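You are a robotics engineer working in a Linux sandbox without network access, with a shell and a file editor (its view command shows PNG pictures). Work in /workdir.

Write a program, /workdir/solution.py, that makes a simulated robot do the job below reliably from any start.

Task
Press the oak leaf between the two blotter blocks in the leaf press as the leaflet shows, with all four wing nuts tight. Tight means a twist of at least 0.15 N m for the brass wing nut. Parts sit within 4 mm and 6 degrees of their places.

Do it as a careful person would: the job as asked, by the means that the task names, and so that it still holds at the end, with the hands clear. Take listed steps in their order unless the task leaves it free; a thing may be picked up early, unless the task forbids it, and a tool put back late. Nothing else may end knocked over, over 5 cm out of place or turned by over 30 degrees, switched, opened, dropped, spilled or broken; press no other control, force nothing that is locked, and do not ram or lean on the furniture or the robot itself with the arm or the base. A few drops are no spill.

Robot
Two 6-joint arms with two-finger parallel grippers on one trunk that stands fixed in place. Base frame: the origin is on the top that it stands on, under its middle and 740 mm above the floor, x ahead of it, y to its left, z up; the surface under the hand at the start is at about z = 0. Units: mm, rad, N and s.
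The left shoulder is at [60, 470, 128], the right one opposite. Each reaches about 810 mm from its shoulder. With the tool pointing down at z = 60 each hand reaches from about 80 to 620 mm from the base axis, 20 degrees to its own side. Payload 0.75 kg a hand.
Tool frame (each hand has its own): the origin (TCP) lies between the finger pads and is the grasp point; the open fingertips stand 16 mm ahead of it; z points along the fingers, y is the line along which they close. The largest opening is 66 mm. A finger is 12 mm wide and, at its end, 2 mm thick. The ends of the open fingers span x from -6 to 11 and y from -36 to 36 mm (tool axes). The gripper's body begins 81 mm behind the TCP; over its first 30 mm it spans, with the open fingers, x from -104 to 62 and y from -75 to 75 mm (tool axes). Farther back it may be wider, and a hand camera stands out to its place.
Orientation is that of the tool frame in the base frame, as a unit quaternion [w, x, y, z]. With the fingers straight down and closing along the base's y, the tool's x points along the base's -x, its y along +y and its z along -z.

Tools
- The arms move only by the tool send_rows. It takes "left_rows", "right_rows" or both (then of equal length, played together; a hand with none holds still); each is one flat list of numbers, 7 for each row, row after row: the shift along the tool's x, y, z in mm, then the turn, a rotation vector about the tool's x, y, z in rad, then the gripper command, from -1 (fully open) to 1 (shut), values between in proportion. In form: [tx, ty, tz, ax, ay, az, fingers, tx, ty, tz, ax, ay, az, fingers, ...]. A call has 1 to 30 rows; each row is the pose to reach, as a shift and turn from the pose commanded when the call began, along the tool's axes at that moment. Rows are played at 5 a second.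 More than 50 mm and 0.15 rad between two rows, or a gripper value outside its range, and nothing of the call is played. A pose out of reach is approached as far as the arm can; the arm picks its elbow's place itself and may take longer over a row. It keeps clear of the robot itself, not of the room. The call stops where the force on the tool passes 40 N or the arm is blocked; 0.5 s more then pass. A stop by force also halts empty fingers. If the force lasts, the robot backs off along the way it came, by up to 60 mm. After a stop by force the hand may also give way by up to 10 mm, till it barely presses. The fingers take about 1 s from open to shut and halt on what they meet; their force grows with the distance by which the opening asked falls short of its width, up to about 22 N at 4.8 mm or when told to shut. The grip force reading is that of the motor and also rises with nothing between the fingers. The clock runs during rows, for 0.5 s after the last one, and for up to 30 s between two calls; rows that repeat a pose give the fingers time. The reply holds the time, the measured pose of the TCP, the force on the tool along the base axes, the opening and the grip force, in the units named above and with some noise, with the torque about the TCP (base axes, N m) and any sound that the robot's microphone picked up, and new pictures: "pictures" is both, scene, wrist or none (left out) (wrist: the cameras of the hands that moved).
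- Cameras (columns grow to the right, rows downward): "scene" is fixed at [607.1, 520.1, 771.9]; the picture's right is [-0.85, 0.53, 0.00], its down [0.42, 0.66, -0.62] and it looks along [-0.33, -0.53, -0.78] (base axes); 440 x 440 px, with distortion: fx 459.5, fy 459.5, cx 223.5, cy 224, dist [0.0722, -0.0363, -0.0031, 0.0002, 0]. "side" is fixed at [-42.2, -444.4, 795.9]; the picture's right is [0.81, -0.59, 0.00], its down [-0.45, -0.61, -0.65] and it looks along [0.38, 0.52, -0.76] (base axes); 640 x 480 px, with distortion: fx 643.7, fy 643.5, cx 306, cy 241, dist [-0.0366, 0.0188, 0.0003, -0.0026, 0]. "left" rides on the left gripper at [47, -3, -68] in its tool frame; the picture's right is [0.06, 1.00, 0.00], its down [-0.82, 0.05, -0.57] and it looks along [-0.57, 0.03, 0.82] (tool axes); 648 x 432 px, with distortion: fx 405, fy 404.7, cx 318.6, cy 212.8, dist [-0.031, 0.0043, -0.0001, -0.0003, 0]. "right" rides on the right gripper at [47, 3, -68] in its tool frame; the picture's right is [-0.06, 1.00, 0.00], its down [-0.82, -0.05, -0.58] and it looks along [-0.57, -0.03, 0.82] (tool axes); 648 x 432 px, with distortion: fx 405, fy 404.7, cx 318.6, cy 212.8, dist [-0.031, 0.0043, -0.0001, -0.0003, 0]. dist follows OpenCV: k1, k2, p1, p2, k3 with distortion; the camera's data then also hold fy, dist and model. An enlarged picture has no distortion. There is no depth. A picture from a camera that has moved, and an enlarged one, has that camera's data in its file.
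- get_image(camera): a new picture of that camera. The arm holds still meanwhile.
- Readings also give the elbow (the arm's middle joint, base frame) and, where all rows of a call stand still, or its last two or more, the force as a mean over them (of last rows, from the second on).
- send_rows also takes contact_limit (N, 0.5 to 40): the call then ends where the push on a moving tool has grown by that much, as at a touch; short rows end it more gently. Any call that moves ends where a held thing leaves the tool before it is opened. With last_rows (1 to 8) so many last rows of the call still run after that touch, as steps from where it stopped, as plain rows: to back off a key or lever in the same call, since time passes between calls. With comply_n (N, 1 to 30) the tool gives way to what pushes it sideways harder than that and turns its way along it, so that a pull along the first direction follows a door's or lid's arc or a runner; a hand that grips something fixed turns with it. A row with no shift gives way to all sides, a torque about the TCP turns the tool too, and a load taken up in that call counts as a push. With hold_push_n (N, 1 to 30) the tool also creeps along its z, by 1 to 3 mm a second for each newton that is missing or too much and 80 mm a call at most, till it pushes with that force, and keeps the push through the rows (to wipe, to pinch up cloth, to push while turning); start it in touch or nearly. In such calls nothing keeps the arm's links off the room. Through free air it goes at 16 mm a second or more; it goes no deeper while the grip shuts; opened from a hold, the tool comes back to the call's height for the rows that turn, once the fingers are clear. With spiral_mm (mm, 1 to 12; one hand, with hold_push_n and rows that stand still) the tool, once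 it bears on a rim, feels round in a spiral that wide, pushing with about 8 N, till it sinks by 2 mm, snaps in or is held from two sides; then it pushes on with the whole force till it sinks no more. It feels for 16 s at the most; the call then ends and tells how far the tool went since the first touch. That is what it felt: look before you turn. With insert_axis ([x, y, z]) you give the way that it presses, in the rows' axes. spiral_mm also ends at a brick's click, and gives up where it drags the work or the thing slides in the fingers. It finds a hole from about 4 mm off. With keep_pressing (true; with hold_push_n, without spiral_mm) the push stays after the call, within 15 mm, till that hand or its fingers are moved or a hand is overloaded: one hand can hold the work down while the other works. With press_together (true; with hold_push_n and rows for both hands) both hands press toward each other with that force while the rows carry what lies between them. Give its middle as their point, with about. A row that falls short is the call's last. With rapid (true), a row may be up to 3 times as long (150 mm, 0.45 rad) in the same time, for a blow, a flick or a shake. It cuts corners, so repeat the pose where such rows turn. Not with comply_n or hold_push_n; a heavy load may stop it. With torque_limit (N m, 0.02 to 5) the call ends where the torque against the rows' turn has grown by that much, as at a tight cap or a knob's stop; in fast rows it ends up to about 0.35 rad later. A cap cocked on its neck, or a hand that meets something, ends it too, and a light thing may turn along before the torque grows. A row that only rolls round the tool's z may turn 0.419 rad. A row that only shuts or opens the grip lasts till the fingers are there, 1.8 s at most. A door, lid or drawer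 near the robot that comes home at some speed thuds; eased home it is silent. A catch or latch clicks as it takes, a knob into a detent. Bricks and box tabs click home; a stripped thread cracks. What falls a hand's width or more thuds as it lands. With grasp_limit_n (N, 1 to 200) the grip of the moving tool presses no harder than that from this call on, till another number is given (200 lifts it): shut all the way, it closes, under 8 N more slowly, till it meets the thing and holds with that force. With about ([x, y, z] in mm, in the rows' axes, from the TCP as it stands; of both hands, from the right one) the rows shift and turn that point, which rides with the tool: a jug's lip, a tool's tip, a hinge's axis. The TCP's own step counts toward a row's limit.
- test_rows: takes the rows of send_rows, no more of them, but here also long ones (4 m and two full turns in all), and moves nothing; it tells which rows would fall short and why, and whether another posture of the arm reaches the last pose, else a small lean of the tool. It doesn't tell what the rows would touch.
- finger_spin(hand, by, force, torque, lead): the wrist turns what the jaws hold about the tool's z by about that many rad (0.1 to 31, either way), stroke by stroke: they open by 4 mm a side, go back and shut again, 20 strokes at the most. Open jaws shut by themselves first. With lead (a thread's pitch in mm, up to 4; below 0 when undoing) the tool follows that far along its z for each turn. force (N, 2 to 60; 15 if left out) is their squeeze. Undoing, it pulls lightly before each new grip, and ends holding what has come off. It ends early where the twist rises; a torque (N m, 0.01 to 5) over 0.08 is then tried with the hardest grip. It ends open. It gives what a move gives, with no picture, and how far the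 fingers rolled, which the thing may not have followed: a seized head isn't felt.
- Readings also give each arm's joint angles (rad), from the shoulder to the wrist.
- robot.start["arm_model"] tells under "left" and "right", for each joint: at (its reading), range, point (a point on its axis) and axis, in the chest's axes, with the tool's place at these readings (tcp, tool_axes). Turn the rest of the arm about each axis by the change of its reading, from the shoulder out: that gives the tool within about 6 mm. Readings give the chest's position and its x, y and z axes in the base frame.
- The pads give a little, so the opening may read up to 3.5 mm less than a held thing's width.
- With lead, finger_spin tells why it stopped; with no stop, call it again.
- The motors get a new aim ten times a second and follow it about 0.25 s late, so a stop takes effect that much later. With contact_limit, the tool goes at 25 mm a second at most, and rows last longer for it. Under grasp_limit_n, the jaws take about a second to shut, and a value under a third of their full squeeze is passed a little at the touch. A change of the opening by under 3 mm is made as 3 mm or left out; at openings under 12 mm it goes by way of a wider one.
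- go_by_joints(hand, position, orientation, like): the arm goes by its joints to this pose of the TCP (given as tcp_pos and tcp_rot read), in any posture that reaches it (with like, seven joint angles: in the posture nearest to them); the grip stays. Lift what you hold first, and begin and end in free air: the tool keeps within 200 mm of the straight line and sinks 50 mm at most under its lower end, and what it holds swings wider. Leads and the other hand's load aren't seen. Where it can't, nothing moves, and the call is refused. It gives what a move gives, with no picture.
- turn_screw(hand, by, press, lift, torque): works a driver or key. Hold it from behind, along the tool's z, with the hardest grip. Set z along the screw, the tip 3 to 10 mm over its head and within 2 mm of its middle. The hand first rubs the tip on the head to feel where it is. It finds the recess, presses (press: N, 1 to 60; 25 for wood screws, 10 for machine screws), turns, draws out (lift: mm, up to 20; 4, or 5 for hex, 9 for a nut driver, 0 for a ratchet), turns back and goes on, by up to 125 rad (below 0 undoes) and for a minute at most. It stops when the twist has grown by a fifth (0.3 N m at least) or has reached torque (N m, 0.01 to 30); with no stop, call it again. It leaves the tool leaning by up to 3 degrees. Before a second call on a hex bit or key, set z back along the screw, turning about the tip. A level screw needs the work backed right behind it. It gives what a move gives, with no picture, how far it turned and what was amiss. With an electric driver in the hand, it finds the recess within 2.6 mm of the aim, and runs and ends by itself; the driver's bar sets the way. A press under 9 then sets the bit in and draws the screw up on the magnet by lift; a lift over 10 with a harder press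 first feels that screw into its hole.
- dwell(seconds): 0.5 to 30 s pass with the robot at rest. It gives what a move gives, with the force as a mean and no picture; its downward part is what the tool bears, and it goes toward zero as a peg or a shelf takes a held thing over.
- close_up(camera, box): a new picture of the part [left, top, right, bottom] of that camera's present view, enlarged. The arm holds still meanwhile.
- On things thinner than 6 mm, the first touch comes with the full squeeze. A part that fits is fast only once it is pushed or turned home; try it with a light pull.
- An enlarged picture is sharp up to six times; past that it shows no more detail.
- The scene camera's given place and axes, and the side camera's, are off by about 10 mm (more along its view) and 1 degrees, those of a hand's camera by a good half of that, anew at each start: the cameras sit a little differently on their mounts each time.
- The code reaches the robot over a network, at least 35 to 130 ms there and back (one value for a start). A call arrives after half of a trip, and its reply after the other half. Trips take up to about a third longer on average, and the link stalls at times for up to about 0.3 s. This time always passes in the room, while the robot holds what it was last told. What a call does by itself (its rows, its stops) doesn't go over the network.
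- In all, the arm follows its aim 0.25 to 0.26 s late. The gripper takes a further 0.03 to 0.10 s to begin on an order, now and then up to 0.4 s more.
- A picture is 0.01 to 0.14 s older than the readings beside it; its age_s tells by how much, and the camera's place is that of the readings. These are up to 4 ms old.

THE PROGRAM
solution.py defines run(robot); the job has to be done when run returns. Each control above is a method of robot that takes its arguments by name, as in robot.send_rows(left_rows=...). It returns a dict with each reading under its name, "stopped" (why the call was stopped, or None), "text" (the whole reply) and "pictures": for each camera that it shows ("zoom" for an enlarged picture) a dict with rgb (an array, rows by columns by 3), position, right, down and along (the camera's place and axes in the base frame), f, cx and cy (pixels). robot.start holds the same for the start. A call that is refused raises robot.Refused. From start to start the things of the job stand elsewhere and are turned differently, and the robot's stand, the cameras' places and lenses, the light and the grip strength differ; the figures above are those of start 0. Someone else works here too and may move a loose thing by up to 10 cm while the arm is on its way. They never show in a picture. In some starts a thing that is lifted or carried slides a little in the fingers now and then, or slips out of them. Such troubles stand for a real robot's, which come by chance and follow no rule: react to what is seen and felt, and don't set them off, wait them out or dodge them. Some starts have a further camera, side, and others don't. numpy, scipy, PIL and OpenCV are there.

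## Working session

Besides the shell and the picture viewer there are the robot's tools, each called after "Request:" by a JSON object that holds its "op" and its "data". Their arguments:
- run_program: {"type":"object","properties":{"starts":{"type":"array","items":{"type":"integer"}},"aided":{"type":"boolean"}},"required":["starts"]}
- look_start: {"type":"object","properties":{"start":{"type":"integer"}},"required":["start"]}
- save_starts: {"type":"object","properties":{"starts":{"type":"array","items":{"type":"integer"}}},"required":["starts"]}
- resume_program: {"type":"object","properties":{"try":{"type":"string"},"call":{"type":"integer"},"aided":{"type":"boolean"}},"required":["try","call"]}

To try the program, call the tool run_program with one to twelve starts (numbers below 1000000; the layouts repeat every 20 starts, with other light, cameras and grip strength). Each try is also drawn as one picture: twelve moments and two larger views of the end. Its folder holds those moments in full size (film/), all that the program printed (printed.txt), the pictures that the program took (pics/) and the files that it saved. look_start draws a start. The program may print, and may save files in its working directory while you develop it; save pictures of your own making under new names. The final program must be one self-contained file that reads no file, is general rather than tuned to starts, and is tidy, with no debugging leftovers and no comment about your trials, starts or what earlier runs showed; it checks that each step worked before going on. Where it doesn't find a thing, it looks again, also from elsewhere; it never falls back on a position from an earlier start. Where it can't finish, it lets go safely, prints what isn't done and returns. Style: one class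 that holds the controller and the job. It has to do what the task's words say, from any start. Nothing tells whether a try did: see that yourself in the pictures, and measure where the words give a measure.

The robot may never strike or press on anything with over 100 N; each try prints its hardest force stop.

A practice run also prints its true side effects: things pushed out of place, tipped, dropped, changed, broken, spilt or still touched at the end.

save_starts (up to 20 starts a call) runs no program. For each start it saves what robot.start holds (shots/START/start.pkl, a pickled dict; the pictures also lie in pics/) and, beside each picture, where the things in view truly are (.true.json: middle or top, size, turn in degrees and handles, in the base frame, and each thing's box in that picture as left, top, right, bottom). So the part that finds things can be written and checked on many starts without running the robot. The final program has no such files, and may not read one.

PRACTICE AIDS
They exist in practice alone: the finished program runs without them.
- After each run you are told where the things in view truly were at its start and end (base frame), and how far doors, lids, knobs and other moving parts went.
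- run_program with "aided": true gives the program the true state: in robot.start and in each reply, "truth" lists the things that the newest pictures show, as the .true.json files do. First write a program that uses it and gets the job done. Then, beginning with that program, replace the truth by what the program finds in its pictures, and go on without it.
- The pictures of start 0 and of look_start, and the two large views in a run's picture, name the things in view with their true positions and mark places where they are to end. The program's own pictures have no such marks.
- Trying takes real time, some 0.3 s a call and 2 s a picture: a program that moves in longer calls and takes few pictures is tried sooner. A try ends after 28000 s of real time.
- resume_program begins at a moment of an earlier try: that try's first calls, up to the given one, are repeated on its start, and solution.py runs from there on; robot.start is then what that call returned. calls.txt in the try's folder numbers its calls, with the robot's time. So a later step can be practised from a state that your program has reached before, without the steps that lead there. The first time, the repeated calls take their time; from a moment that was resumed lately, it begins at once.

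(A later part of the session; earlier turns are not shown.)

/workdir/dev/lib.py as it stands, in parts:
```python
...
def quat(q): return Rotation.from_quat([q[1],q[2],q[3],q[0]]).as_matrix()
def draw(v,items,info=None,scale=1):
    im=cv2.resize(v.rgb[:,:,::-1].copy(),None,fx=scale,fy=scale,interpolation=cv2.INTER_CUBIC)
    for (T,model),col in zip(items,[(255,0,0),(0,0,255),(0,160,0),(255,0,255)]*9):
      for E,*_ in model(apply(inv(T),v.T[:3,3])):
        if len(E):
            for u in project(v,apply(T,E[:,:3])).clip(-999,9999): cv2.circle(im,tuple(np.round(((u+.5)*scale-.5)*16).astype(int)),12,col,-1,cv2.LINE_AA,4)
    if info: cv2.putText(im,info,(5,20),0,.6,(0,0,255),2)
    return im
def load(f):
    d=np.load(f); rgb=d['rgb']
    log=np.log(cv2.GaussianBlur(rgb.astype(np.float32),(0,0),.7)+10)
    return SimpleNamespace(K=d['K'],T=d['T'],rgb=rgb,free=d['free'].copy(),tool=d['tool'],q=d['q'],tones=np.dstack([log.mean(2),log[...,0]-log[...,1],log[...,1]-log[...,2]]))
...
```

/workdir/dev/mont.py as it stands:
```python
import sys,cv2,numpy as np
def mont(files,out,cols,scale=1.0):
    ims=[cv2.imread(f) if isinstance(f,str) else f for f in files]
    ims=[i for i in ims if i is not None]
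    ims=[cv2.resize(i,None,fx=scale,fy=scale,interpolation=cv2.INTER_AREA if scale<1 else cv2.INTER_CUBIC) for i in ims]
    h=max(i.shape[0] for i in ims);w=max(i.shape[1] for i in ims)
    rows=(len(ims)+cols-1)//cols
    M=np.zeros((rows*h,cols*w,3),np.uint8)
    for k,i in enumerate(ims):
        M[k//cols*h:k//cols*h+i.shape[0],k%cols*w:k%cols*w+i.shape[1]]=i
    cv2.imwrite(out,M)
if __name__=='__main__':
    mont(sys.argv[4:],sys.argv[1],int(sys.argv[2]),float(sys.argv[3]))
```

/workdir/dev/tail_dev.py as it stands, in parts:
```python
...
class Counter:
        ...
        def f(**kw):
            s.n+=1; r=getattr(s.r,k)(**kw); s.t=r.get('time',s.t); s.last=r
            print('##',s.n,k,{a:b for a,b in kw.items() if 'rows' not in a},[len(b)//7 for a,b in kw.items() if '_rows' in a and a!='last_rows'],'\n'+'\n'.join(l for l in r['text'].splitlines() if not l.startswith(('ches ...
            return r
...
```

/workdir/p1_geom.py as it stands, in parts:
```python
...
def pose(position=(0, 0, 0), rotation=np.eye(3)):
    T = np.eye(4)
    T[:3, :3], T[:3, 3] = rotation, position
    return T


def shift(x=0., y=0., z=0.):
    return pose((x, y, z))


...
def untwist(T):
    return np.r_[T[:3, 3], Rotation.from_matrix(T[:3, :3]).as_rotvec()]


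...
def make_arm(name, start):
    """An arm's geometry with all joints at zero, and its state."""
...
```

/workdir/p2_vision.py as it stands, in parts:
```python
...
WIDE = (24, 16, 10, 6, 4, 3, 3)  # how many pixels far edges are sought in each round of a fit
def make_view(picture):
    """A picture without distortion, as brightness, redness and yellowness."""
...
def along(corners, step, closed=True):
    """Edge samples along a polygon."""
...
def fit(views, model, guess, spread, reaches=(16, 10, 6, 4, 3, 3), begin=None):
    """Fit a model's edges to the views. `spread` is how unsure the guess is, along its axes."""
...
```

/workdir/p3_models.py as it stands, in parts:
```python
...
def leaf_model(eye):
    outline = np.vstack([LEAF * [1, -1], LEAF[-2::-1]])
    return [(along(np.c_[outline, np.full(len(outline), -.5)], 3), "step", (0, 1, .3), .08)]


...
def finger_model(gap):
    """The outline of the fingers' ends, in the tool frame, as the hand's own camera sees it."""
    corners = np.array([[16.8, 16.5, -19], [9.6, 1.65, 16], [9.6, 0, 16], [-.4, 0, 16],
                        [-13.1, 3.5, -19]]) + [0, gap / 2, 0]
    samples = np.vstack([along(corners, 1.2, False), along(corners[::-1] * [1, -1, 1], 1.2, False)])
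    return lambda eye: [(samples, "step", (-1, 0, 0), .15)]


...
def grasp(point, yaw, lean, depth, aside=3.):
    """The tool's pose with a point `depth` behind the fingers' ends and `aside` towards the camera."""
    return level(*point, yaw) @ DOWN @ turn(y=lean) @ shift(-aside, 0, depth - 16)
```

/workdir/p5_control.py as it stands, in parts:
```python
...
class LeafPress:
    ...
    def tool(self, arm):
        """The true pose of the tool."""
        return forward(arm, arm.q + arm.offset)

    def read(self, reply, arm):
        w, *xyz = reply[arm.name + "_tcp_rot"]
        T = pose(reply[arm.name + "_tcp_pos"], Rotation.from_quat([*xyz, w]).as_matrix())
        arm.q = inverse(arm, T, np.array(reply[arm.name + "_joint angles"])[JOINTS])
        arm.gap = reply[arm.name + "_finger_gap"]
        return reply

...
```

Request:
{"op": "run_program", "data": {"starts": [6,10,11,18]}}

```text
start 6: the program crashed; ended at 210 s after 97 calls; force stops 0; side effects: none; picture: runs/020_start6/film.png
truly, at the start (base frame, mm): leaf press base middle [245.0, -1.0, 40.0], turned 31.0 degrees; blotter block middle [210.0, 220.0, 26.0], turned -90.0 degrees; blotter block middle [390.0, 220.0, 26.0], turned -90.0 degrees; orange oak leaf middle [300.0, 225.0, 22.0], turned -90.0 degrees; press top plate middle [230.0, -255.0, 43.0], turned -90.0 degrees; brass wing nut middle [345.0, -225.0, 15.0], turned 95.0 degrees; brass wing nut middle [416.0, -207.0, 16.0], turned -70.0 degrees; brass wing nut middle [335.0, -295.0, 20.0], turned -90.0 degrees; brass wing nut middle [414.0, -280.0, 16.0], turned -104.0 degrees; press parts board middle [305.0, -15.0, 11.0], turned -90.0 degrees; leaf press leaflet middle [564.0, -5.0, 133.0], turned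 -91.0 degrees
truly, at the end (base frame, mm): leaf press base middle [245.0, -1.0, 40.0], turned 31.0 degrees; blotter block middle [222.0, 168.0, 23.0], turned -105.0 degrees; blotter block middle [391.0, 222.0, 26.0], turned -90.0 degrees; orange oak leaf middle [300.0, 225.0, 22.0], turned -90.0 degrees; press top plate middle [230.0, -255.0, 43.0], turned -90.0 degrees; brass wing nut middle [345.0, -225.0, 15.0], turned 95.0 degrees; brass wing nut middle [416.0, -207.0, 16.0], turned -70.0 degrees; brass wing nut middle [335.0, -295.0, 20.0], turned -90.0 degrees; brass wing nut middle [414.0, -280.0, 16.0], turned -104.0 degrees; press parts board middle [305.0, -15.0, 11.0], turned -90.0 degrees; striped runner middle [341.0, 479.0, 15.0], its own corners [[341.0, 455.0, 1.0], [194.0, 528.0, 25.0], [211.0, 397.0, 1.0], [498.0, 447.0, 1.0]], 25% lying open; leaf press leaflet middle [564.0, -5.0, 133.0], turned -91.0 degrees
86  31.19   0.  ]
saved cal call 31 t 89.0
blotter 1 [393.77 223.22  32.44  90.4    3.46]
 refit 1.0 58 [ 1.51 -0.59 -2.13  0.09  0.65 -0.06]
 at [ 0.1  -0.05  0.07]
 held blotter 1 0.95 [-1.18 -0.74  0.06  0.24  0.61 -0.11] 55.3
 press 0.12 2 [-0.1   0.31 -0.11]
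TROUBLE the press is not where it was 45
blotter 1 [209.46 225.16  22.75  90.73   2.4 ]
 refit 1.0 59 [-1.6  -4.7   7.79 -0.2   0.64 -0.34]
 at [-0.48  0.44 -1.12]
 held blotter 1 0.92 [-1.4  -0.2   0.2   0.15  0.6   0.02] 55.3
 press 1.0 11 [0.72 1.43 0.35]
TROUBLE the press is not where it was 70
blotter 1 [215.66 222.88  32.24  90.17   0.32]
 refit 1.0 58 [ 1.53  0.17 -1.58  0.02  0.55  0.12]
 at [ 0.29 -0.33 -1.75]
 held blotter 1 0.91 [-1.02 -0.18  0.25  0.08  0.45  0.07] 55.3
 press 0.68 17 [0.37 1.21 0.3 ]
TROUBLE the press is not where it was 94
Traceback (most recent call last):
  File "solution.py", line 1119, in run
    (J.close if part.model is plate_model else J.lay)(part); break
    ~~~~~~~~~~~~~~~~~~~~~~~~~~~~~~~~~~~~~~~~~~~~~~~~~^^^^^^
  File "solution.py", line 1020, in lay
    self.refit_press(self.inspect(arm))
    ~~~~~~~~~~~~~~~~^^^^^^^^^^^^^^^^^^^
  File "solution.py", line 931, in refit_press
    raise Trouble("the press is not where it was")
<run_path>.Trouble: the press is not where it was

During handling of the above exception, another exception occurred:

Traceback (most recent call last):
  File "solution.py", line 1121, in run
    print('TROUBLE',e,J.robot.n); J.recover()
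                                  ~~~~~~~~~^^
  File "solution.py", line 907, in recover
    self.cross(arm, shift(z=25) @ part.T @ inv(part.held))
    ~~~~~~~~~~^^^^^^^^^^^^^^^^^^^^^^^^^^^^^^^^^^^^^^^^^^^^
  File "solution.py", line 741, in cross
    self.move(arm, *[T for T, end in ((up, here), (over, goal)) if T[2, 3] > end[2, 3] + 2], goal)
    ~~~~~~~~~^^^^^^^^^^^^^^^^^^^^^^^^^^^^^^^^^^^^^^^^^^^^^^^^^^^^^^^^^^^^^^^^^^^^^^^^^^^^^^^^^^^^^
  File "solution.py", line 655, in move
    self.send(arm, commands)
    ~~~~~~~~~^^^^^^^^^^^^^^^
  File "solution.py", line 641, in send
    raise Trouble(f"the {arm.name} arm was stopped: {stopped}")
<run_path>.Trouble: the left arm was stopped: stopped in row 11 (left hand): the held thing left the tool; the commanded pose is now the measured one

start 10: the program crashed; ended at 236 s after 121 calls; force stops 0; side effects: none; picture: runs/020_start10/film.png
truly, at the start (base frame, mm): leaf press base middle [295.0, 22.0, 40.0], turned -62.0 degrees; blotter block middle [219.0, 250.0, 26.0], turned -92.0 degrees; blotter block middle [398.0, 243.0, 26.0], turned -92.0 degrees; orange oak leaf middle [309.0, 251.0, 22.0], turned -92.0 degrees; press top plate middle [219.0, -225.0, 43.0], turned -92.0 degrees; brass wing nut middle [325.0, -190.0, 20.0], turned -92.0 degrees; brass wing nut middle [395.0, -193.0, 20.0], turned -92.0 degrees; brass wing nut middle [322.0, -270.0, 20.0], turned -92.0 degrees; brass wing nut middle [392.0, -273.0, 20.0], turned -92.0 degrees; press parts board middle [304.0, 11.0, 11.0], turned -92.0 degrees; leaf press leaflet middle [575.0, -15.0, 133.0], turned -90.0 degrees
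truly, at the end (base frame, mm): leaf press base middle [295.0, 22.0, 40.0], turned -62.0 degrees; blotter block middle [219.0, 250.0, 26.0], turned -92.0 degrees; blotter block middle [396.0, 247.0, 26.0], turned -93.0 degrees; orange oak leaf middle [308.0, 239.0, 22.0], turned -87.0 degrees; press top plate middle [219.0, -225.0, 43.0], turned -92.0 degrees; brass wing nut middle [325.0, -190.0, 20.0], turned -92.0 degrees; brass wing nut middle [395.0, -193.0, 20.0], turned -92.0 degrees; brass wing nut middle [322.0, -270.0, 20.0], turned -92.0 degrees; brass wing nut middle [392.0, -273.0, 20.0], turned -92.0 degrees; striped runner middle [341.0, 479.0, 15.0], its own corners [[341.0, 455.0, 1.0], [194.0, 528.0, 25.0], [211.0, 397.0, 1.0], [498.0, 447.0, 1.0]], 25% lying open; press parts board middle [304.0, 11.0, 11.0], turned -92.0 degrees; leaf press leaflet middle [575.0, -15.0, 133.0], turned -90.0 degrees
 -0.49  0.36 -0.08  0.41  0.23] 55.4
 press 1.0 23 [1.57 1.38 0.1 ]
TROUBLE the press is not where it was 46
blotter 1 [395.38 247.72  30.01  88.11   3.31]
 refit 1.0 62 [ 0.57 -0.25 -0.87  0.07  0.26 -0.01]
 at [-0.36  0.1  -0.59]
 held blotter 1 0.96 [-0.92 -0.02  0.52  0.03  0.21 -0.08] 55.4
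 press 1.0 23 [0.98 1.33 0.09]
TROUBLE the press is not where it was 70
blotter 1 [394.43 249.72  29.96  87.92   3.37]
 refit 1.0 62 [ 0.19  0.09 -0.63  0.16  0.32  0.01]
 at [-0.   -0.01  0.2 ]
 held blotter 1 0.94 [-1.3  -0.85  0.26 -0.43  0.28  0.13] 55.4
 press 1.0 2 [ 0.23  0.67 -0.25]
TROUBLE the press is not where it was 94
leaf [307.2  249.24  25.1  -91.67   0.27]
 refit 0.8 72 [-1.58 -0.7  -0.42 -0.35  0.71  0.01]
 at [-0.41 -0.45 -0.4 ]
 held leaf 0.39 [ 0.35  0.04 -1.27 -0.31 -1.52  0.93] 43.0
TROUBLE the leaf has slipped 118
Traceback (most recent call last):
  File "solution.py", line 1119, in run
    (J.close if part.model is plate_model else J.lay)(part); break
    ~~~~~~~~~~~~~~~~~~~~~~~~~~~~~~~~~~~~~~~~~~~~~~~~~^^^^^^
  File "solution.py", line 1020, in lay
    self.refit_press(self.inspect(arm))
                     ~~~~~~~~~~~~^^^^^
  File "solution.py", line 888, in inspect
    raise Trouble(f"the {part.name} has slipped")
<run_path>.Trouble: the leaf has slipped

During handling of the above exception, another exception occurred:

Traceback (most recent call last):
  File "solution.py", line 1121, in run
    print('TROUBLE',e,J.robot.n); J.recover()
                                  ~~~~~~~~~^^
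  File "solution.py", line 907, in recover
    self.cross(arm, shift(z=25) @ part.T @ inv(part.held))
    ~~~~~~~~~~^^^^^^^^^^^^^^^^^^^^^^^^^^^^^^^^^^^^^^^^^^^^
  File "solution.py", line 741, in cross
    self.move(arm, *[T for T, end in ((up, here), (over, goal)) if T[2, 3] > end[2, 3] + 2], goal)
    ~~~~~~~~~^^^^^^^^^^^^^^^^^^^^^^^^^^^^^^^^^^^^^^^^^^^^^^^^^^^^^^^^^^^^^^^^^^^^^^^^^^^^^^^^^^^^^
  File "solution.py", line 655, in move
    self.send(arm, commands)
    ~~~~~~~~~^^^^^^^^^^^^^^^
  File "solution.py", line 641, in send
    raise Trouble(f"the {arm.name} arm was stopped: {stopped}")
<run_path>.Trouble: the left arm was stopped: stopped in row 14 (left hand): the held thing left the tool; the commanded pose is now the measured one

start 11: the program ran to its end; ended at 443 s after 232 calls; force stops 0; side effects: none; picture: runs/020_start11/film.png
truly, at the start (base frame, mm): leaf press base middle [277.0, -8.0, 40.0], turned -179.0 degrees; blotter block middle [222.0, 228.0, 26.0], turned -93.0 degrees; blotter block middle [402.0, 220.0, 26.0], turned -93.0 degrees; orange oak leaf middle [312.0, 229.0, 22.0], turned -93.0 degrees; press top plate middle [221.0, -247.0, 43.0], turned -93.0 degrees; brass wing nut middle [328.0, -212.0, 20.0], turned -93.0 degrees; brass wing nut middle [398.0, -215.0, 20.0], turned -93.0 degrees; brass wing nut middle [340.0, -297.0, 16.0], turned 118.0 degrees; brass wing nut middle [394.0, -295.0, 20.0], turned -93.0 degrees; press parts board middle [306.0, -11.0, 11.0], turned -93.0 degrees; leaf press leaflet middle [575.0, -15.0, 133.0], turned -90.0 degrees
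truly, at the end (base frame, mm): leaf press base middle [277.0, -8.0, 40.0], turned -179.0 degrees; blotter block middle [276.0, -8.0, 33.0], turned 2.0 degrees; blotter block middle [404.0, 217.0, 26.0], turned -92.0 degrees; orange oak leaf middle [306.0, 228.0, 22.0], turned -91.0 degrees; press top plate middle [277.0, -8.0, 61.0], turned -179.0 degrees; brass wing nut middle [328.0, -212.0, 20.0], turned -93.0 degrees; brass wing nut middle [398.0, -215.0, 20.0], turned -93.0 degrees; brass wing nut middle [340.0, -297.0, 16.0], turned 118.0 degrees; brass wing nut middle [394.0, -295.0, 20.0], turned -93.0 degrees; press parts board middle [306.0, -11.0, 11.0], turned -93.0 degrees; striped runner middle [341.0, 479.0, 15.0], its own corners [[341.0, 455.0, 1.0], [194.0, 528.0, 25.0], [211.0, 397.0, 1.0], [498.0, 447.0, 1.0]], 25% lying open; leaf press leaflet middle [575.0, -15.0, 133.0], turned -90.0 degrees
misfit 1.6017883957803614 11 [269.22  -8.28  28.44   1.32   0.  ]
saved cal call 30 t 86.4
blotter 1 [216.29 228.76  25.01  87.81   2.52]
 refit 1.0 59 [-3.28  2.79 -0.53 -0.21  1.1  -0.17]
 at [-0.25 -0.36 -1.15]
 held blotter 1 0.96 [ 1.67  3.5  -4.35  0.01  3.69  0.55] 55.5
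 press 0.89 25 [ 0.1  -2.87  0.41]
 held blotter 1 1.0 [-0.14 -0.    0.04  0.1   0.05  0.03] 55.5
 press 0.76 68 [ 0.59 -0.11  0.27]
 put [-0.2   0.   -1.64 -0.05 -0.18 -0.14]
 press 0.89 118 [ 1.09  0.85 -0.41]
 check 1.0 [ 0.31  0.58 -0.13  0.36]
leaf [305.12 223.48  18.98 -92.42   0.49]
 refit 0.69 59 [ 1.91 -1.59  1.32 -0.16  0.22  0.12]
 at [-0.61  0.13 -0.33]
 held leaf 0.47 [-1.   -2.82 -0.29 -0.   -0.49  0.41] 44.7
TROUBLE the leaf has slipped 66
leaf [302.84 222.96  19.63 -92.23   0.45]
 refit 0.7 62 [ 2.08 -1.2   0.67 -0.11  0.23  0.15]
 at [ 0.05  0.07 -0.81]
 held leaf 0.46 [-1.17 -2.88 -0.29 -0.09 -0.35  0.6 ] 44.6
TROUBLE the leaf has slipped 91
leaf [300.78 222.84  19.72 -91.56   0.53]
 refit 0.72 62 [ 2.03 -1.02  0.53 -0.17  0.22  0.16]
 at [-0.43  0.42 -0.82]
 held leaf 0.46 [-1.05 -2.51 -0.26 -0.17 -0.55  0.4 ] 44.7
TROUBLE the leaf has slipped 116
blotter 2 [394.63 219.61  25.43  87.42   4.58]
 refit 1.0 59 [-3.39  1.45  0.22 -0.28  0.92  0.19]
 at [-0.11  0.16 -0.33]
 held blotter 2 0.94 [ 1.3   3.65  0.53 -0.1   1.06  0.46] 55.5
 press 0.89 24 [-1.75 -0.57  0.15]
TROUBLE the press is not where it was 143
blotter 2 [396.19 217.98  26.32  87.79   4.39]
 refit 1.0 59 [-2.5   2.72 -0.89 -0.22  0.82 -0.05]
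 at [-0.23 -0.03  0.15]
 held blotter 2 0.95 [ 0.6   3.09  0.79 -0.2   1.13  0.33] 55.5
 press 0.85 22 [-2.05 -0.72  0.13]
TROUBLE the press is not where it was 167
blotter 2 [396.59 216.15  25.87  87.48   4.41]
 refit 1.0 59 [-2.1   2.15  0.09 -0.32  0.92  0.39]
 at [-0.06 -0.25  0.33]
 held blotter 2 0.98 [ 1.22  3.55  0.42 -0.25  1.04  0.45] 55.5
 press 0.86 24 [-1.88 -0.52  0.13]
TROUBLE the press is not where it was 191
 find press 0.96 201 [269.03  -8.52  28.44   1.31   0.  ]
top plate [ 212.2  -249.29   33.5    87.56    0.13]
 refit 0.78 118 [-0.56 -0.43 -0.84 -0.18 -0.14 -0.09]
 at [ 0.3  -0.25 -0.7 ]
 held top plate 0.75 [ 0.42 -0.22 -0.03 -0.16 -0.41 -0.21] 31.2
 over [-0.   -0.5  31.99 -0.28 -0.2  -0.06]
 in [-0.29 -1.39 19.48 -0.72 -0.06  0.13]
 seat [-0.6  -0.07  0.52 -0.28 -0.1  -0.05]
 plate 0.7 [ 0.48  0.08  1.37 -0.06 -0.09  0.05]
saved closed call 232 t 442.7

start 18: the program ran to its end; ended at 671 s after 403 calls; force stops 0; side effects: none; picture: runs/020_start18/film.png
truly, at the start (base frame, mm): leaf press base middle [251.0, 48.0, 40.0], turned 66.0 degrees; blotter block middle [210.0, 255.0, 26.0], turned -89.0 degrees; blotter block middle [390.0, 258.0, 26.0], turned -89.0 degrees; orange oak leaf middle [300.0, 261.0, 22.0], turned -89.0 degrees; press top plate middle [239.0, -220.0, 43.0], turned -89.0 degrees; brass wing nut middle [343.0, -178.0, 20.0], turned -89.0 degrees; brass wing nut middle [413.0, -177.0, 20.0], turned -89.0 degrees; brass wing nut middle [345.0, -258.0, 20.0], turned -89.0 degrees; brass wing nut middle [415.0, -256.0, 20.0], turned -89.0 degrees; press parts board middle [310.0, 21.0, 11.0], turned -89.0 degrees; leaf press leaflet middle [575.0, -15.0, 133.0], turned -90.0 degrees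; striped runner middle [341.0, 480.0, 15.0], its own corners [[341.0, 455.0, 1.0], [194.0, 528.0, 25.0], [211.0, 397.0, 1.0], [498.0, 448.0, 1.0]], 25% lying open
truly, at the end (base frame, mm): leaf press base middle [247.0, 39.0, 40.0], turned 66.0 degrees; blotter block middle [210.0, 255.0, 26.0], turned -89.0 degrees; blotter block middle [249.0, 43.0, 34.0], turned -114.0 degrees; orange oak leaf middle [301.0, 261.0, 22.0], turned -89.0 degrees; press top plate middle [240.0, -225.0, 43.0], turned -89.0 degrees; brass wing nut middle [343.0, -178.0, 20.0], turned -89.0 degrees; brass wing nut middle [413.0, -176.0, 20.0], turned -89.0 degrees; brass wing nut middle [345.0, -258.0, 20.0], turned -89.0 degrees; brass wing nut middle [415.0, -256.0, 20.0], turned -89.0 degrees; striped runner middle [341.0, 480.0, 15.0], its own corners [[341.0, 455.0, 1.0], [194.0, 528.0, 25.0], [211.0, 397.0, 1.0], [498.0, 448.0, 1.0]], 25% lying open; press parts board middle [310.0, 22.0, 11.0], turned -89.0 degrees
3 [-2.28 -0.72 -0.65 -0.18  0.62  0.04]
 at [ 0.28  0.37 -1.26]
 held leaf 0.36 [ 1.47  0.29 -0.05  0.09  0.32 -0.01] 42.8
TROUBLE the leaf has slipped 175
blotter 2 [393.5  262.84  30.96  90.84   4.8 ]
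 refit 1.0 63 [ 0.86  0.4  -0.67  0.07  0.32  0.02]
 at [ 0.43 -0.04 -0.86]
 held blotter 2 0.93 [-1.84 -0.01  0.17 -0.26  0.59 -0.11] 55.5
 press 0.98 24 [-1.34 -0.03 -0.09]
TROUBLE the press is not where it was 208
blotter 2 [393.83 264.44  31.6   90.69   0.65]
 refit 1.0 63 [ 1.55  0.52 -1.32  0.05  0.34 -0.01]
 at [ 0.57 -1.19  0.05]
 held blotter 2 0.92 [-1.39  0.92 -5.24 -0.16  0.1   0.15] 55.5
 press 0.63 25 [-0.2   0.01 -0.05]
 held blotter 2 0.99 [ 0.26 -0.01  0.08  0.07  0.06 -0.02] 55.5
 press 0.63 50 [1.53 1.02 0.39]
 put [ 0.21 -0.34 -0.9  -0.01 -0.23 -0.18]
 press 0.85 110 [-0.57 -0.58 -0.38]
 check 1.0 [ 2.51  0.45 -0.62  0.13]
TROUBLE the blotter 2 does not sit in its place 250
blotter 2 [256.33  50.54  39.91  66.13   0.65]
 refit 1.0 63 [ 1.51  0.9  -1.69 -0.01  0.4   0.04]
 at [-0.1   0.16  0.85]
 held blotter 2 0.93 [-2.31 -0.7  -0.05 -0.43  0.4   0.2 ] 55.5
 press 0.97 23 [-1.75 -0.55 -0.04]
TROUBLE the press is not where it was 269
 find press 0.9 310 [255.62  48.73  30.1   66.12   0.  ]
top plate [ 244.94 -218.99   35.8    91.43    0.79]
 refit 0.8 109 [-2.09 -0.35 -1.83  0.   -0.38 -0.06]
 at [-0.3   0.6  -1.51]
 held top plate 0.77 [ 0.28  0.09 -0.08 -0.1  -0.4  -0.46] 31.2
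 over [-0.54  0.52 44.39  0.06  0.33  0.15]
 in [-1.58  0.5  30.94  0.02  0.9  -0.  ]
 seat [ 1.36  0.46  6.76  0.04 -0.59  0.08]
TROUBLE the top plate did not go over the studs 310
 find press 0.92 314 [254.08  43.87  30.1   66.05   0.  ]
top plate [ 246.05 -220.04   35.19   90.96    1.01]
 refit 0.76 105 [-1.89 -0.21 -0.1   0.2  -0.11  0.21]
 at [ 0.57  0.2  -1.93]
 held top plate 0.77 [ 0.2  -0.23 -0.9  -0.09 -0.31 -0.6 ] 31.2
 over [ 0.58 -0.35 42.77 -0.29  0.03  0.01]
 in [-0.21 -0.88 29.73 -0.4   0.5   0.02]
 seat [ 1.39 -0.05  7.12  0.07 -0.46  0.07]
TROUBLE the top plate did not go over the studs 348
 find press 0.91 310 [253.94  44.25  30.1   66.06   0.  ]
top plate [ 245.99 -221.95   35.33   91.46    0.96]
 refit 0.79 114 [-1.6  -0.26 -0.47  0.01 -0.16  0.03]
 at [ 0.61  0.18 -0.3 ]
 held top plate 0.75 [ 0.18  0.29 -1.1   0.06 -0.48  0.16] 31.2
 over [ 0.47 -0.39 39.31 -0.2   0.35 -0.05]
 in [-0.31  0.15 26.26 -0.05  1.05  0.12]
 seat [ 2.02  0.16  8.48 -0.01 -0.6   0.21]
TROUBLE the top plate did not go over the studs 392
saved closed call 403 t 670.8
```

```bash
cd /workdir && for s in 6 10 11 18; do head -3 runs/020_start$s/printed.txt; ls runs/020_start$s/*.jpg | xargs -n1 basename | tr '\n' ' '; echo; done; grep -n "stopped" -B3 -A16 runs/020_start6/texts.txt | grep -v right_ | cut -c1-200 | tail -60
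```

```text
misfit 0.6985495818354142 11 [250.45   1.8   30.86  31.19   0.  ]
saved cal call 31 t 89.0
blotter 1 [393.77 223.22  32.44  90.4    3.46]
v002.jpg v004.jpg v007.jpg v010.jpg v012.jpg v014.jpg v016.jpg v018.jpg v022.jpg v025.jpg v027.jpg v029.jpg v031.jpg v034.jpg v036.jpg v045.jpg v059.jpg v061.jpg v070.jpg v083.jpg v085.jpg v094.jpg 
misfit 0.5080655921926883 11 [295.06  25.06  29.78 118.98   0.  ]
saved cal call 31 t 89.0
blotter 1 [396.82 247.05  30.11  88.41   6.45]
v002.jpg v004.jpg v007.jpg v010.jpg v012.jpg v014.jpg v016.jpg v018.jpg v022.jpg v025.jpg v027.jpg v029.jpg v031.jpg v033.jpg v035.jpg v046.jpg v059.jpg v061.jpg v070.jpg v083.jpg v085.jpg v094.jpg v107.jpg v109.jpg v118.jpg 
misfit 1.6017883957803614 11 [269.22  -8.28  28.44   1.32   0.  ]
saved cal call 30 t 86.4
blotter 1 [216.29 228.76  25.01  87.81   2.52]
v002.jpg v004.jpg v007.jpg v010.jpg v012.jpg v014.jpg v016.jpg v018.jpg v022.jpg v024.jpg v026.jpg v028.jpg v030.jpg v032.jpg v034.jpg v043.jpg v045.jpg v053.jpg v055.jpg v057.jpg v066.jpg v080.jpg v082.jpg v091.jpg v105.jpg v107.jpg v116.jpg v130.jpg v132.jpg v143.jpg v156.jpg v158.jpg v167.jpg v180.jpg v182.jpg v191.jpg v204.jpg v206.jpg v208.jpg v217.jpg v232.jpg 
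misfit 0.5924281442460145 11 [255.62  48.46  30.1   66.09   0.  ]
saved cal call 31 t 87.8
blotter 1 [394.08 258.21  31.65  91.54   4.02]
v002.jpg v004.jpg v007.jpg v010.jpg v013.jpg v015.jpg v017.jpg v019.jpg v023.jpg v025.jpg v027.jpg v029.jpg v031.jpg v034.jpg v036.jpg v045.jpg v062.jpg v064.jpg v073.jpg v086.jpg v088.jpg v099.jpg v112.jpg v114.jpg v123.jpg v137.jpg v139.jpg v150.jpg v164.jpg v166.jpg v175.jpg v189.jpg v191.jpg v208.jpg v221.jpg v223.jpg v240.jpg v242.jpg v250.jpg v257.jpg v260.jpg v269.jpg v282.jpg v284.jpg v286.jpg v297.jpg v324.jpg v326.jpg v328.jpg v339.jpg v362.jpg v364.jpg v366.jpg v381.jpg 
1342-left joints allow a turn about the tool's z of: [2.443, -3.491]
1343:stopped in row 11 (left hand): the held thing left the tool; the commanded pose is now the measured one
```

```bash
cd /workdir && python3 dev/mont.py dev/m1.png 3 0.75 runs/020_start11/v0{02,04,07,10,12,14,16,18,22,24,26,28}.jpg; python3 dev/mont.py dev/m2.png 3 0.75 runs/020_start11/v0{34,43,45,53,57,66}.jpg runs/020_start10/v1{09,18}.jpg runs/020_start6/v045.jpg runs/020_start18/v{073,217,297}.jpg 2>&1 | tail -1; grep -E "^## |left_finger|stopped" runs/020_start6/texts.txt | tail -40 | paste - - - | cut -c1-200
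```

```text
[ WARN:0@0.030] global loadsave.cpp:275 findDecoder imread_('runs/020_start18/v217.jpg'): can't open/read file: check file path/integrity
## 83 get_image {'camera': 'left'} [] 	## 84 send_rows {} [19] 	left_finger_gap: 65.5
left_finger_force: 0.0	## 85 get_image {'camera': 'left'} [] 	## 86 send_rows {} [2] 
left_finger_gap: 65.5	left_finger_force: 0.1	## 87 send_rows {} [3] 
left_finger_gap: 65.5	left_finger_force: 0.1	## 88 send_rows {} [3] 
left_finger_gap: 65.5	left_finger_force: 0.1	## 89 send_rows {} [1] 
left_finger_gap: 65.5	left_finger_force: 0.0	## 90 send_rows {} [2] 
left_finger_gap: 65.5	left_finger_force: 0.0	## 91 send_rows {'grasp_limit_n': 10} [2] 
left_finger_gap: 55.3	left_finger_force: 9.7	## 92 send_rows {} [3] 
left_finger_gap: 55.3	left_finger_force: 8.9	## 93 send_rows {} [17] 
left_finger_gap: 55.3	left_finger_force: 8.8	## 94 get_image {'camera': 'left'} [] 
## 95 go_by_joints {'hand': 'left', 'position': [244.84227315803375, -0.6634555490362368, 117.93809095158105], 'orientation': [0.01264022289130264, 0.959031063724775, 0.28181960994233013, -0.026025968
## 96 send_rows {} [3] 	left_finger_gap: 55.3	left_finger_force: 8.7
## 97 send_rows {} [14] 	left_finger_gap: 32.2	left_finger_force: 0.1
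stopped in row 11 (left hand): the held thing left the tool; the commanded pose is now the measured one		
```

View /workdir/dev/m1.png

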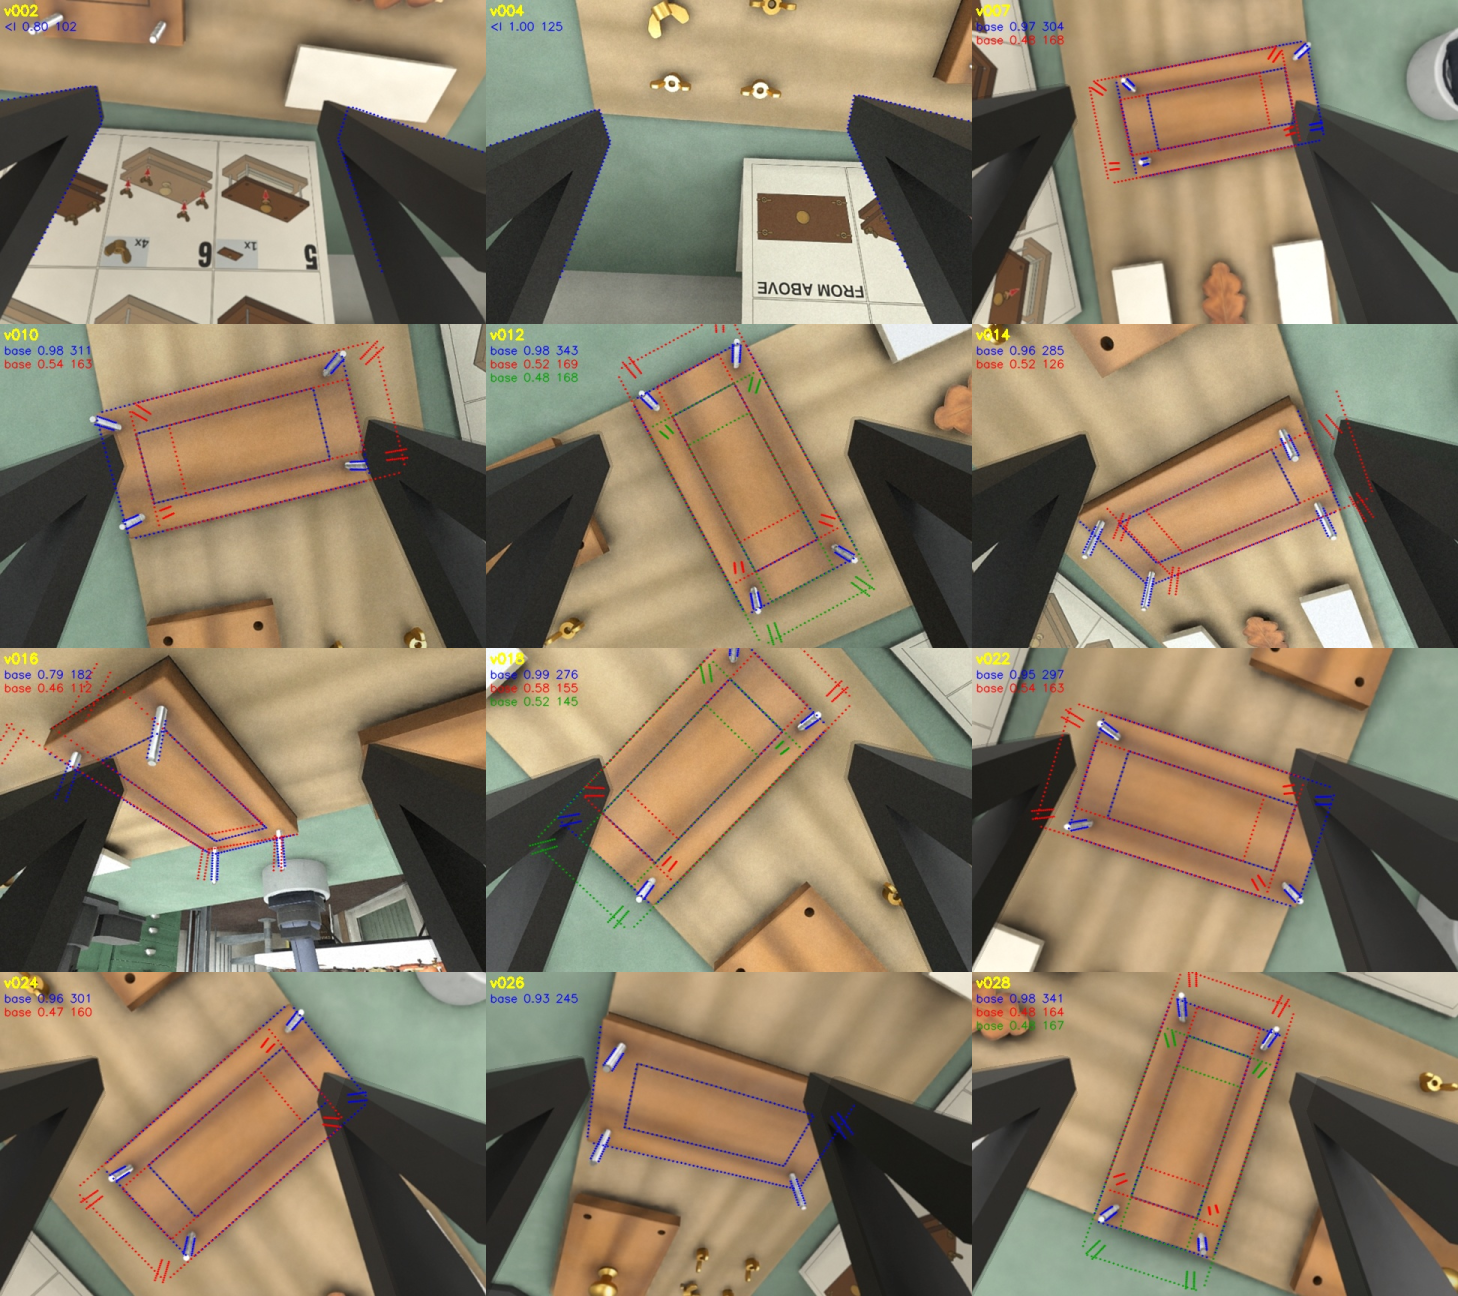

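```bash
cd /workdir && python3 dev/mont.py dev/m2.png 3 0.75 runs/020_start11/v0{34,43,45,53,57,66}.jpg runs/020_start10/v1{09,18}.jpg runs/020_start6/v045.jpg runs/020_start18/v{073,297}.jpg runs/020_start11/v217.jpg
```

```text
(no output)
```

View /workdir/dev/m2.png

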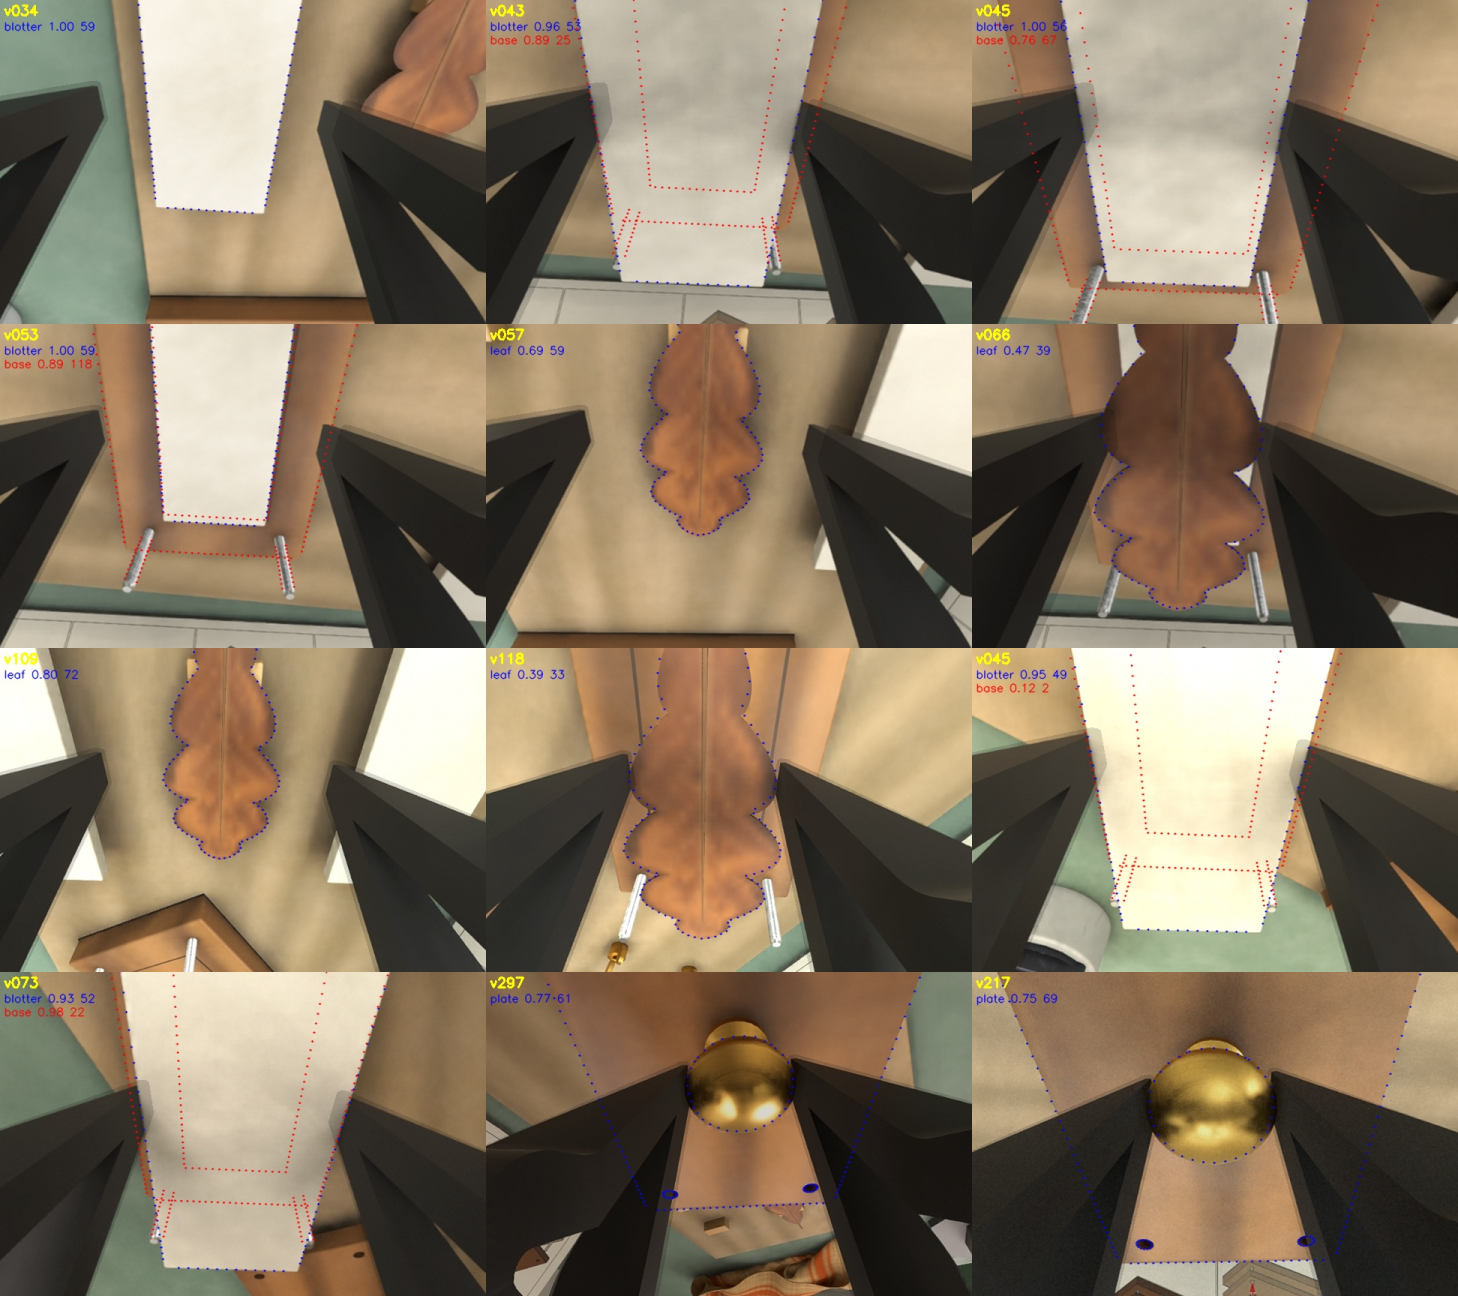

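```bash
cd /workdir
python3 - <<'EOF'
s=open('p3_models.py').read()
s=s.replace('''    return [(along(np.c_[outline, np.full(len(outline), -.5)], 3), "step", (0, 1, .3), .08)]''','''    edges = along(np.c_[outline, np.full(len(outline), -.5)], 2)
    return [(edges[::2], "step", (0, 1, .3), .08), (edges[1::2], "any", (.5, 1, 1), .07)]''')
open('p3_models.py','w').write(s)
EOF
cat > dev/t6.py <<'EOF'
exec(open('/workdir/dev/lib.py').read())
import time
for k in range(20):
    st=pickle.load(open(f'/workdir/shots/{k}/start.pkl','rb'))
    out=[]
    for name in('left','right'):
        arm=make_arm(name,st); v=make_view(st['pictures'][name]); 
        T=pose(st[name+'_tcp_pos'],quat(st[name+'_tcp_rot'])); t=time.time()
        R=[fit([v],finger_model(st[name+'_finger_gap']),T,[5,5,6,.008,.008,.008],(30,20,12,6,4,3),T@shift(x,y,z)) for x in(-4,4) for y in(-4,4) for z in (-7,0,7)]
        b=max(R,key=lambda f:f.share); b0=max(R[1::3],key=lambda f:f.share)
        out.append(f"{b.share:.2f} {b0.share:.2f} n={sum(f.share>b.share-.02 for f in R)} {untwist(inv(T)@b.T)[:3]}")
    print(k,*out,sep='   ')
for f in('020_start11/v066','020_start10/v118','020_start10/v109','020_start11/v057'):
    v=load('/workdir/runs/'+f+'.npz')
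    z=0 if f[-3:] in('066','118') else 45
    G=max((fit([v],leaf_model,v.tool@inv(shift(z=z)@grasp((-12.6,0,-1),y,0,5.5,4)),[3,3,2,.06,.06,.06],WIDE) for y in(0,np.pi)),key=lambda f:f.support); print(f,G.share,G.support)
EOF
python3 dev/t6.py
```

```text
0   0.87 0.87 n=4 [ 5.63 -0.53 -3.62]   1.00 1.00 n=10 [-0.66  0.71 -4.64]
1   0.97 0.97 n=4 [-6.61  0.61 -8.54]   0.62 0.32 n=1 [-11.89  -4.46   1.67]
2   0.99 0.99 n=7 [ 1.01  1.75 -0.78]   0.99 0.99 n=5 [-1.39 -2.85  3.19]
3   0.94 0.94 n=4 [0.53 0.06 2.17]   0.94 0.94 n=3 [4.03 0.69 4.96]
4   1.00 1.00 n=6 [-3.84  0.8  -5.42]   1.00 1.00 n=8 [-0.41 -2.87 -0.75]
5   0.93 0.93 n=2 [-9.84  4.91  6.93]   1.00 1.00 n=6 [ 6.63 -0.37 -0.22]
6   0.95 0.95 n=7 [ 3.71 -3.41 -5.44]   0.97 0.97 n=3 [-4.32 -3.66  2.97]
7   0.96 0.96 n=5 [-4.51  0.11  7.4 ]   1.00 1.00 n=5 [-3.97 -3.5   5.66]
8   0.93 0.93 n=5 [-1.63  3.17 -5.2 ]   0.98 0.98 n=7 [ 2.39  1.17 -0.54]
9   0.97 0.97 n=6 [ 3.32 -1.37 -3.11]   0.94 0.94 n=5 [ 3.82 -3.49  3.12]
10   0.98 0.98 n=5 [-0.84 -5.11 -6.26]   1.00 0.99 n=4 [3.94 4.02 1.54]
11   0.97 0.81 n=1 [ 2.43 -9.8  -1.28]   1.00 1.00 n=7 [  3.98   0.09 -11.13]
12   0.90 0.90 n=3 [ 2.82 -7.72 -8.47]   0.57 0.57 n=2 [10.43  2.29 -1.57]
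13   0.98 0.98 n=6 [-5.43 -0.85  2.04]   1.00 1.00 n=3 [ 1.43  3.64 10.63]
14   0.98 0.98 n=4 [-3.2   3.25 -0.25]   1.00 1.00 n=6 [-3.26 -0.23 -0.26]
15   0.94 0.94 n=3 [-6.41  0.64 11.1 ]   0.97 0.97 n=8 [ 3.71 -3.09 -5.3 ]
16   0.96 0.96 n=7 [-0.24 -1.81 -8.2 ]   1.00 1.00 n=7 [ 1.08  2.47 -3.2 ]
17   0.95 0.95 n=10 [ 2.34  1.25 -7.1 ]   0.94 0.94 n=6 [-3.7  -0.73  3.5 ]
18   0.94 0.94 n=6 [-3.48  1.59 -6.43]   0.98 0.98 n=5 [2.27 4.82 2.92]
19   0.91 0.91 n=5 [1.42 1.85 2.74]   0.97 0.55 n=1 [  4.75  -1.5  -19.7 ]
020_start11/v066 0.5454610651528176 67.63717207894938
020_start10/v118 0.5444163826131805 71.86296250493983
020_start10/v109 0.8567689471345087 114.80703891602417
020_start11/v057 0.8069405363304727 105.70921025929192
```

```bash
cd /workdir && cat > dev/t6.py <<'EOF'
exec(open('/workdir/dev/lib.py').read())
import time,itertools
ims=[]
for k in range(20):
    st=pickle.load(open(f'/workdir/shots/{k}/start.pkl','rb'))
    out=[]
    for name in('left','right'):
        arm=make_arm(name,st); v=make_view(st['pictures'][name]); 
        T=pose(st[name+'_tcp_pos'],quat(st[name+'_tcp_rot'])); t=time.time(); m=finger_model(st[name+'_finger_gap'])
        R=[fit([v],m,T,[10,10,12,.008,.008,.008],(40,30,20,12,6,4,3),T@shift(*d)) for d in itertools.product((-10,0,10),(-8,0,8),(-16,-5,5,16))]
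        b=max(R,key=lambda f:f.support)
        out.append(f"{b.share:.2f} {b.support:.0f} n={sum(f.support>b.support-2 for f in R)} {untwist(inv(T)@b.T)*[1,1,1,57,57,57]} {time.time()-t:.1f}s")
        if (k,name) in((1,'right'),(12,'right'),(19,'right'),(0,'left')): ims.append(draw(v,[(b.T,m)],str(k)))
    print(k,*out,sep='   ')
cv2.imwrite('dev/m1.png',np.vstack([np.hstack(ims[:2]),np.hstack(ims[2:])]))
EOF
python3 dev/t6.py
```

```text
0   0.87 116 n=5 [ 5.62 -0.53 -3.63  0.85  0.07 -0.1 ] 0.7s   1.00 137 n=18 [-0.66  0.71 -4.63 -0.72 -0.02  0.12] 0.7s
1   0.97 133 n=15 [-6.61  0.61 -8.54 -0.16 -0.66 -0.02] 0.7s   0.98 143 n=6 [-16.41  -2.51   9.96   0.26   0.86  -0.24] 0.7s
2   0.99 138 n=19 [ 1.01  1.75 -0.78 -0.08  0.43  0.3 ] 0.7s   0.99 141 n=12 [-1.39 -2.85  3.19  0.48  0.45 -0.18] 0.7s
3   0.94 133 n=3 [ 0.53  0.06  2.17 -0.32 -0.12  0.58] 0.7s   0.94 134 n=10 [ 4.03  0.7   4.96  0.34 -0.3   0.24] 0.7s
4   1.00 138 n=12 [-3.84  0.8  -5.42  0.25 -0.15 -0.26] 0.7s   1.00 140 n=18 [-0.41 -2.87 -0.76  0.31  0.53  0.27] 0.7s
5   0.93 136 n=9 [-9.84  4.91  6.93  0.06  0.04  0.45] 0.7s   1.00 136 n=15 [ 6.63 -0.37 -0.22 -0.32  0.32 -0.25] 0.7s
6   0.95 126 n=10 [ 3.71 -3.41 -5.45  0.5  -0.06  0.05] 0.7s   0.97 139 n=17 [-4.32 -3.66  2.97  0.55 -0.01 -0.01] 0.7s
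7   0.96 141 n=18 [-4.51  0.11  7.4  -0.16 -0.16 -0.19] 0.7s   1.00 145 n=17 [-3.97 -3.5   5.66 -0.46 -0.27 -0.2 ] 0.7s
8   0.93 127 n=12 [-1.63  3.17 -5.21 -0.18 -0.37  0.11] 0.7s   0.98 136 n=13 [ 2.39  1.17 -0.54  0.18 -0.25 -0.79] 0.7s
9   0.97 131 n=13 [ 3.32 -1.37 -3.12 -0.14  0.48  0.02] 0.7s   0.94 132 n=11 [ 3.82 -3.49  3.12  0.09  0.18  0.25] 0.7s
10   0.98 132 n=11 [-0.84 -5.11 -6.26  0.24 -0.25 -0.07] 0.7s   1.00 139 n=13 [ 3.94  4.02  1.54 -0.41  0.35 -0.02] 0.7s
11   0.97 131 n=5 [ 2.43 -9.8  -1.28  0.34 -0.73  0.51] 0.7s   1.00 126 n=17 [  3.98   0.09 -11.13  -0.81   0.48  -0.38] 0.7s
12   0.90 116 n=10 [ 2.82 -7.72 -8.47  0.28  0.04  0.2 ] 0.7s   0.98 120 n=9 [12.43 -0.19 -9.18 -0.31  0.39 -0.37] 0.7s
13   0.98 141 n=17 [-5.43 -0.85  2.04  0.19  0.53  0.27] 0.7s   1.00 146 n=6 [ 1.42  3.64 10.63  0.14  0.05  0.31] 0.7s
14   0.98 140 n=12 [-3.2   3.25 -0.25 -0.06  0.13  0.53] 0.7s   1.00 143 n=19 [-3.26 -0.22 -0.26  0.19  0.84  0.01] 0.7s
15   0.94 137 n=16 [-6.41  0.64 11.1  -0.1   0.4   0.08] 0.7s   0.97 128 n=10 [ 3.71 -3.09 -5.31 -0.1  -0.11  0.36] 0.9s
16   0.96 128 n=14 [-0.24 -1.81 -8.2  -0.    0.08  0.12] 0.7s   1.00 136 n=13 [ 1.08  2.47 -3.2  -0.1   0.82 -0.54] 0.7s
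17   0.95 126 n=12 [ 2.34  1.25 -7.1   0.13 -0.68  0.48] 0.7s   0.94 138 n=16 [-3.7  -0.73  3.5  -0.21 -0.27  0.44] 0.7s
18   0.94 128 n=14 [-3.47  1.59 -6.43  0.44 -0.11  0.08] 0.7s   0.98 139 n=9 [ 2.27  4.82  2.93 -0.25  0.45 -0.14] 0.7s
19   0.91 130 n=19 [ 1.42  1.86  2.75  0.24 -0.03 -0.35] 0.7s   0.97 113 n=14 [  4.75  -1.5  -19.7   -0.27   0.46  -0.71] 0.7s
```

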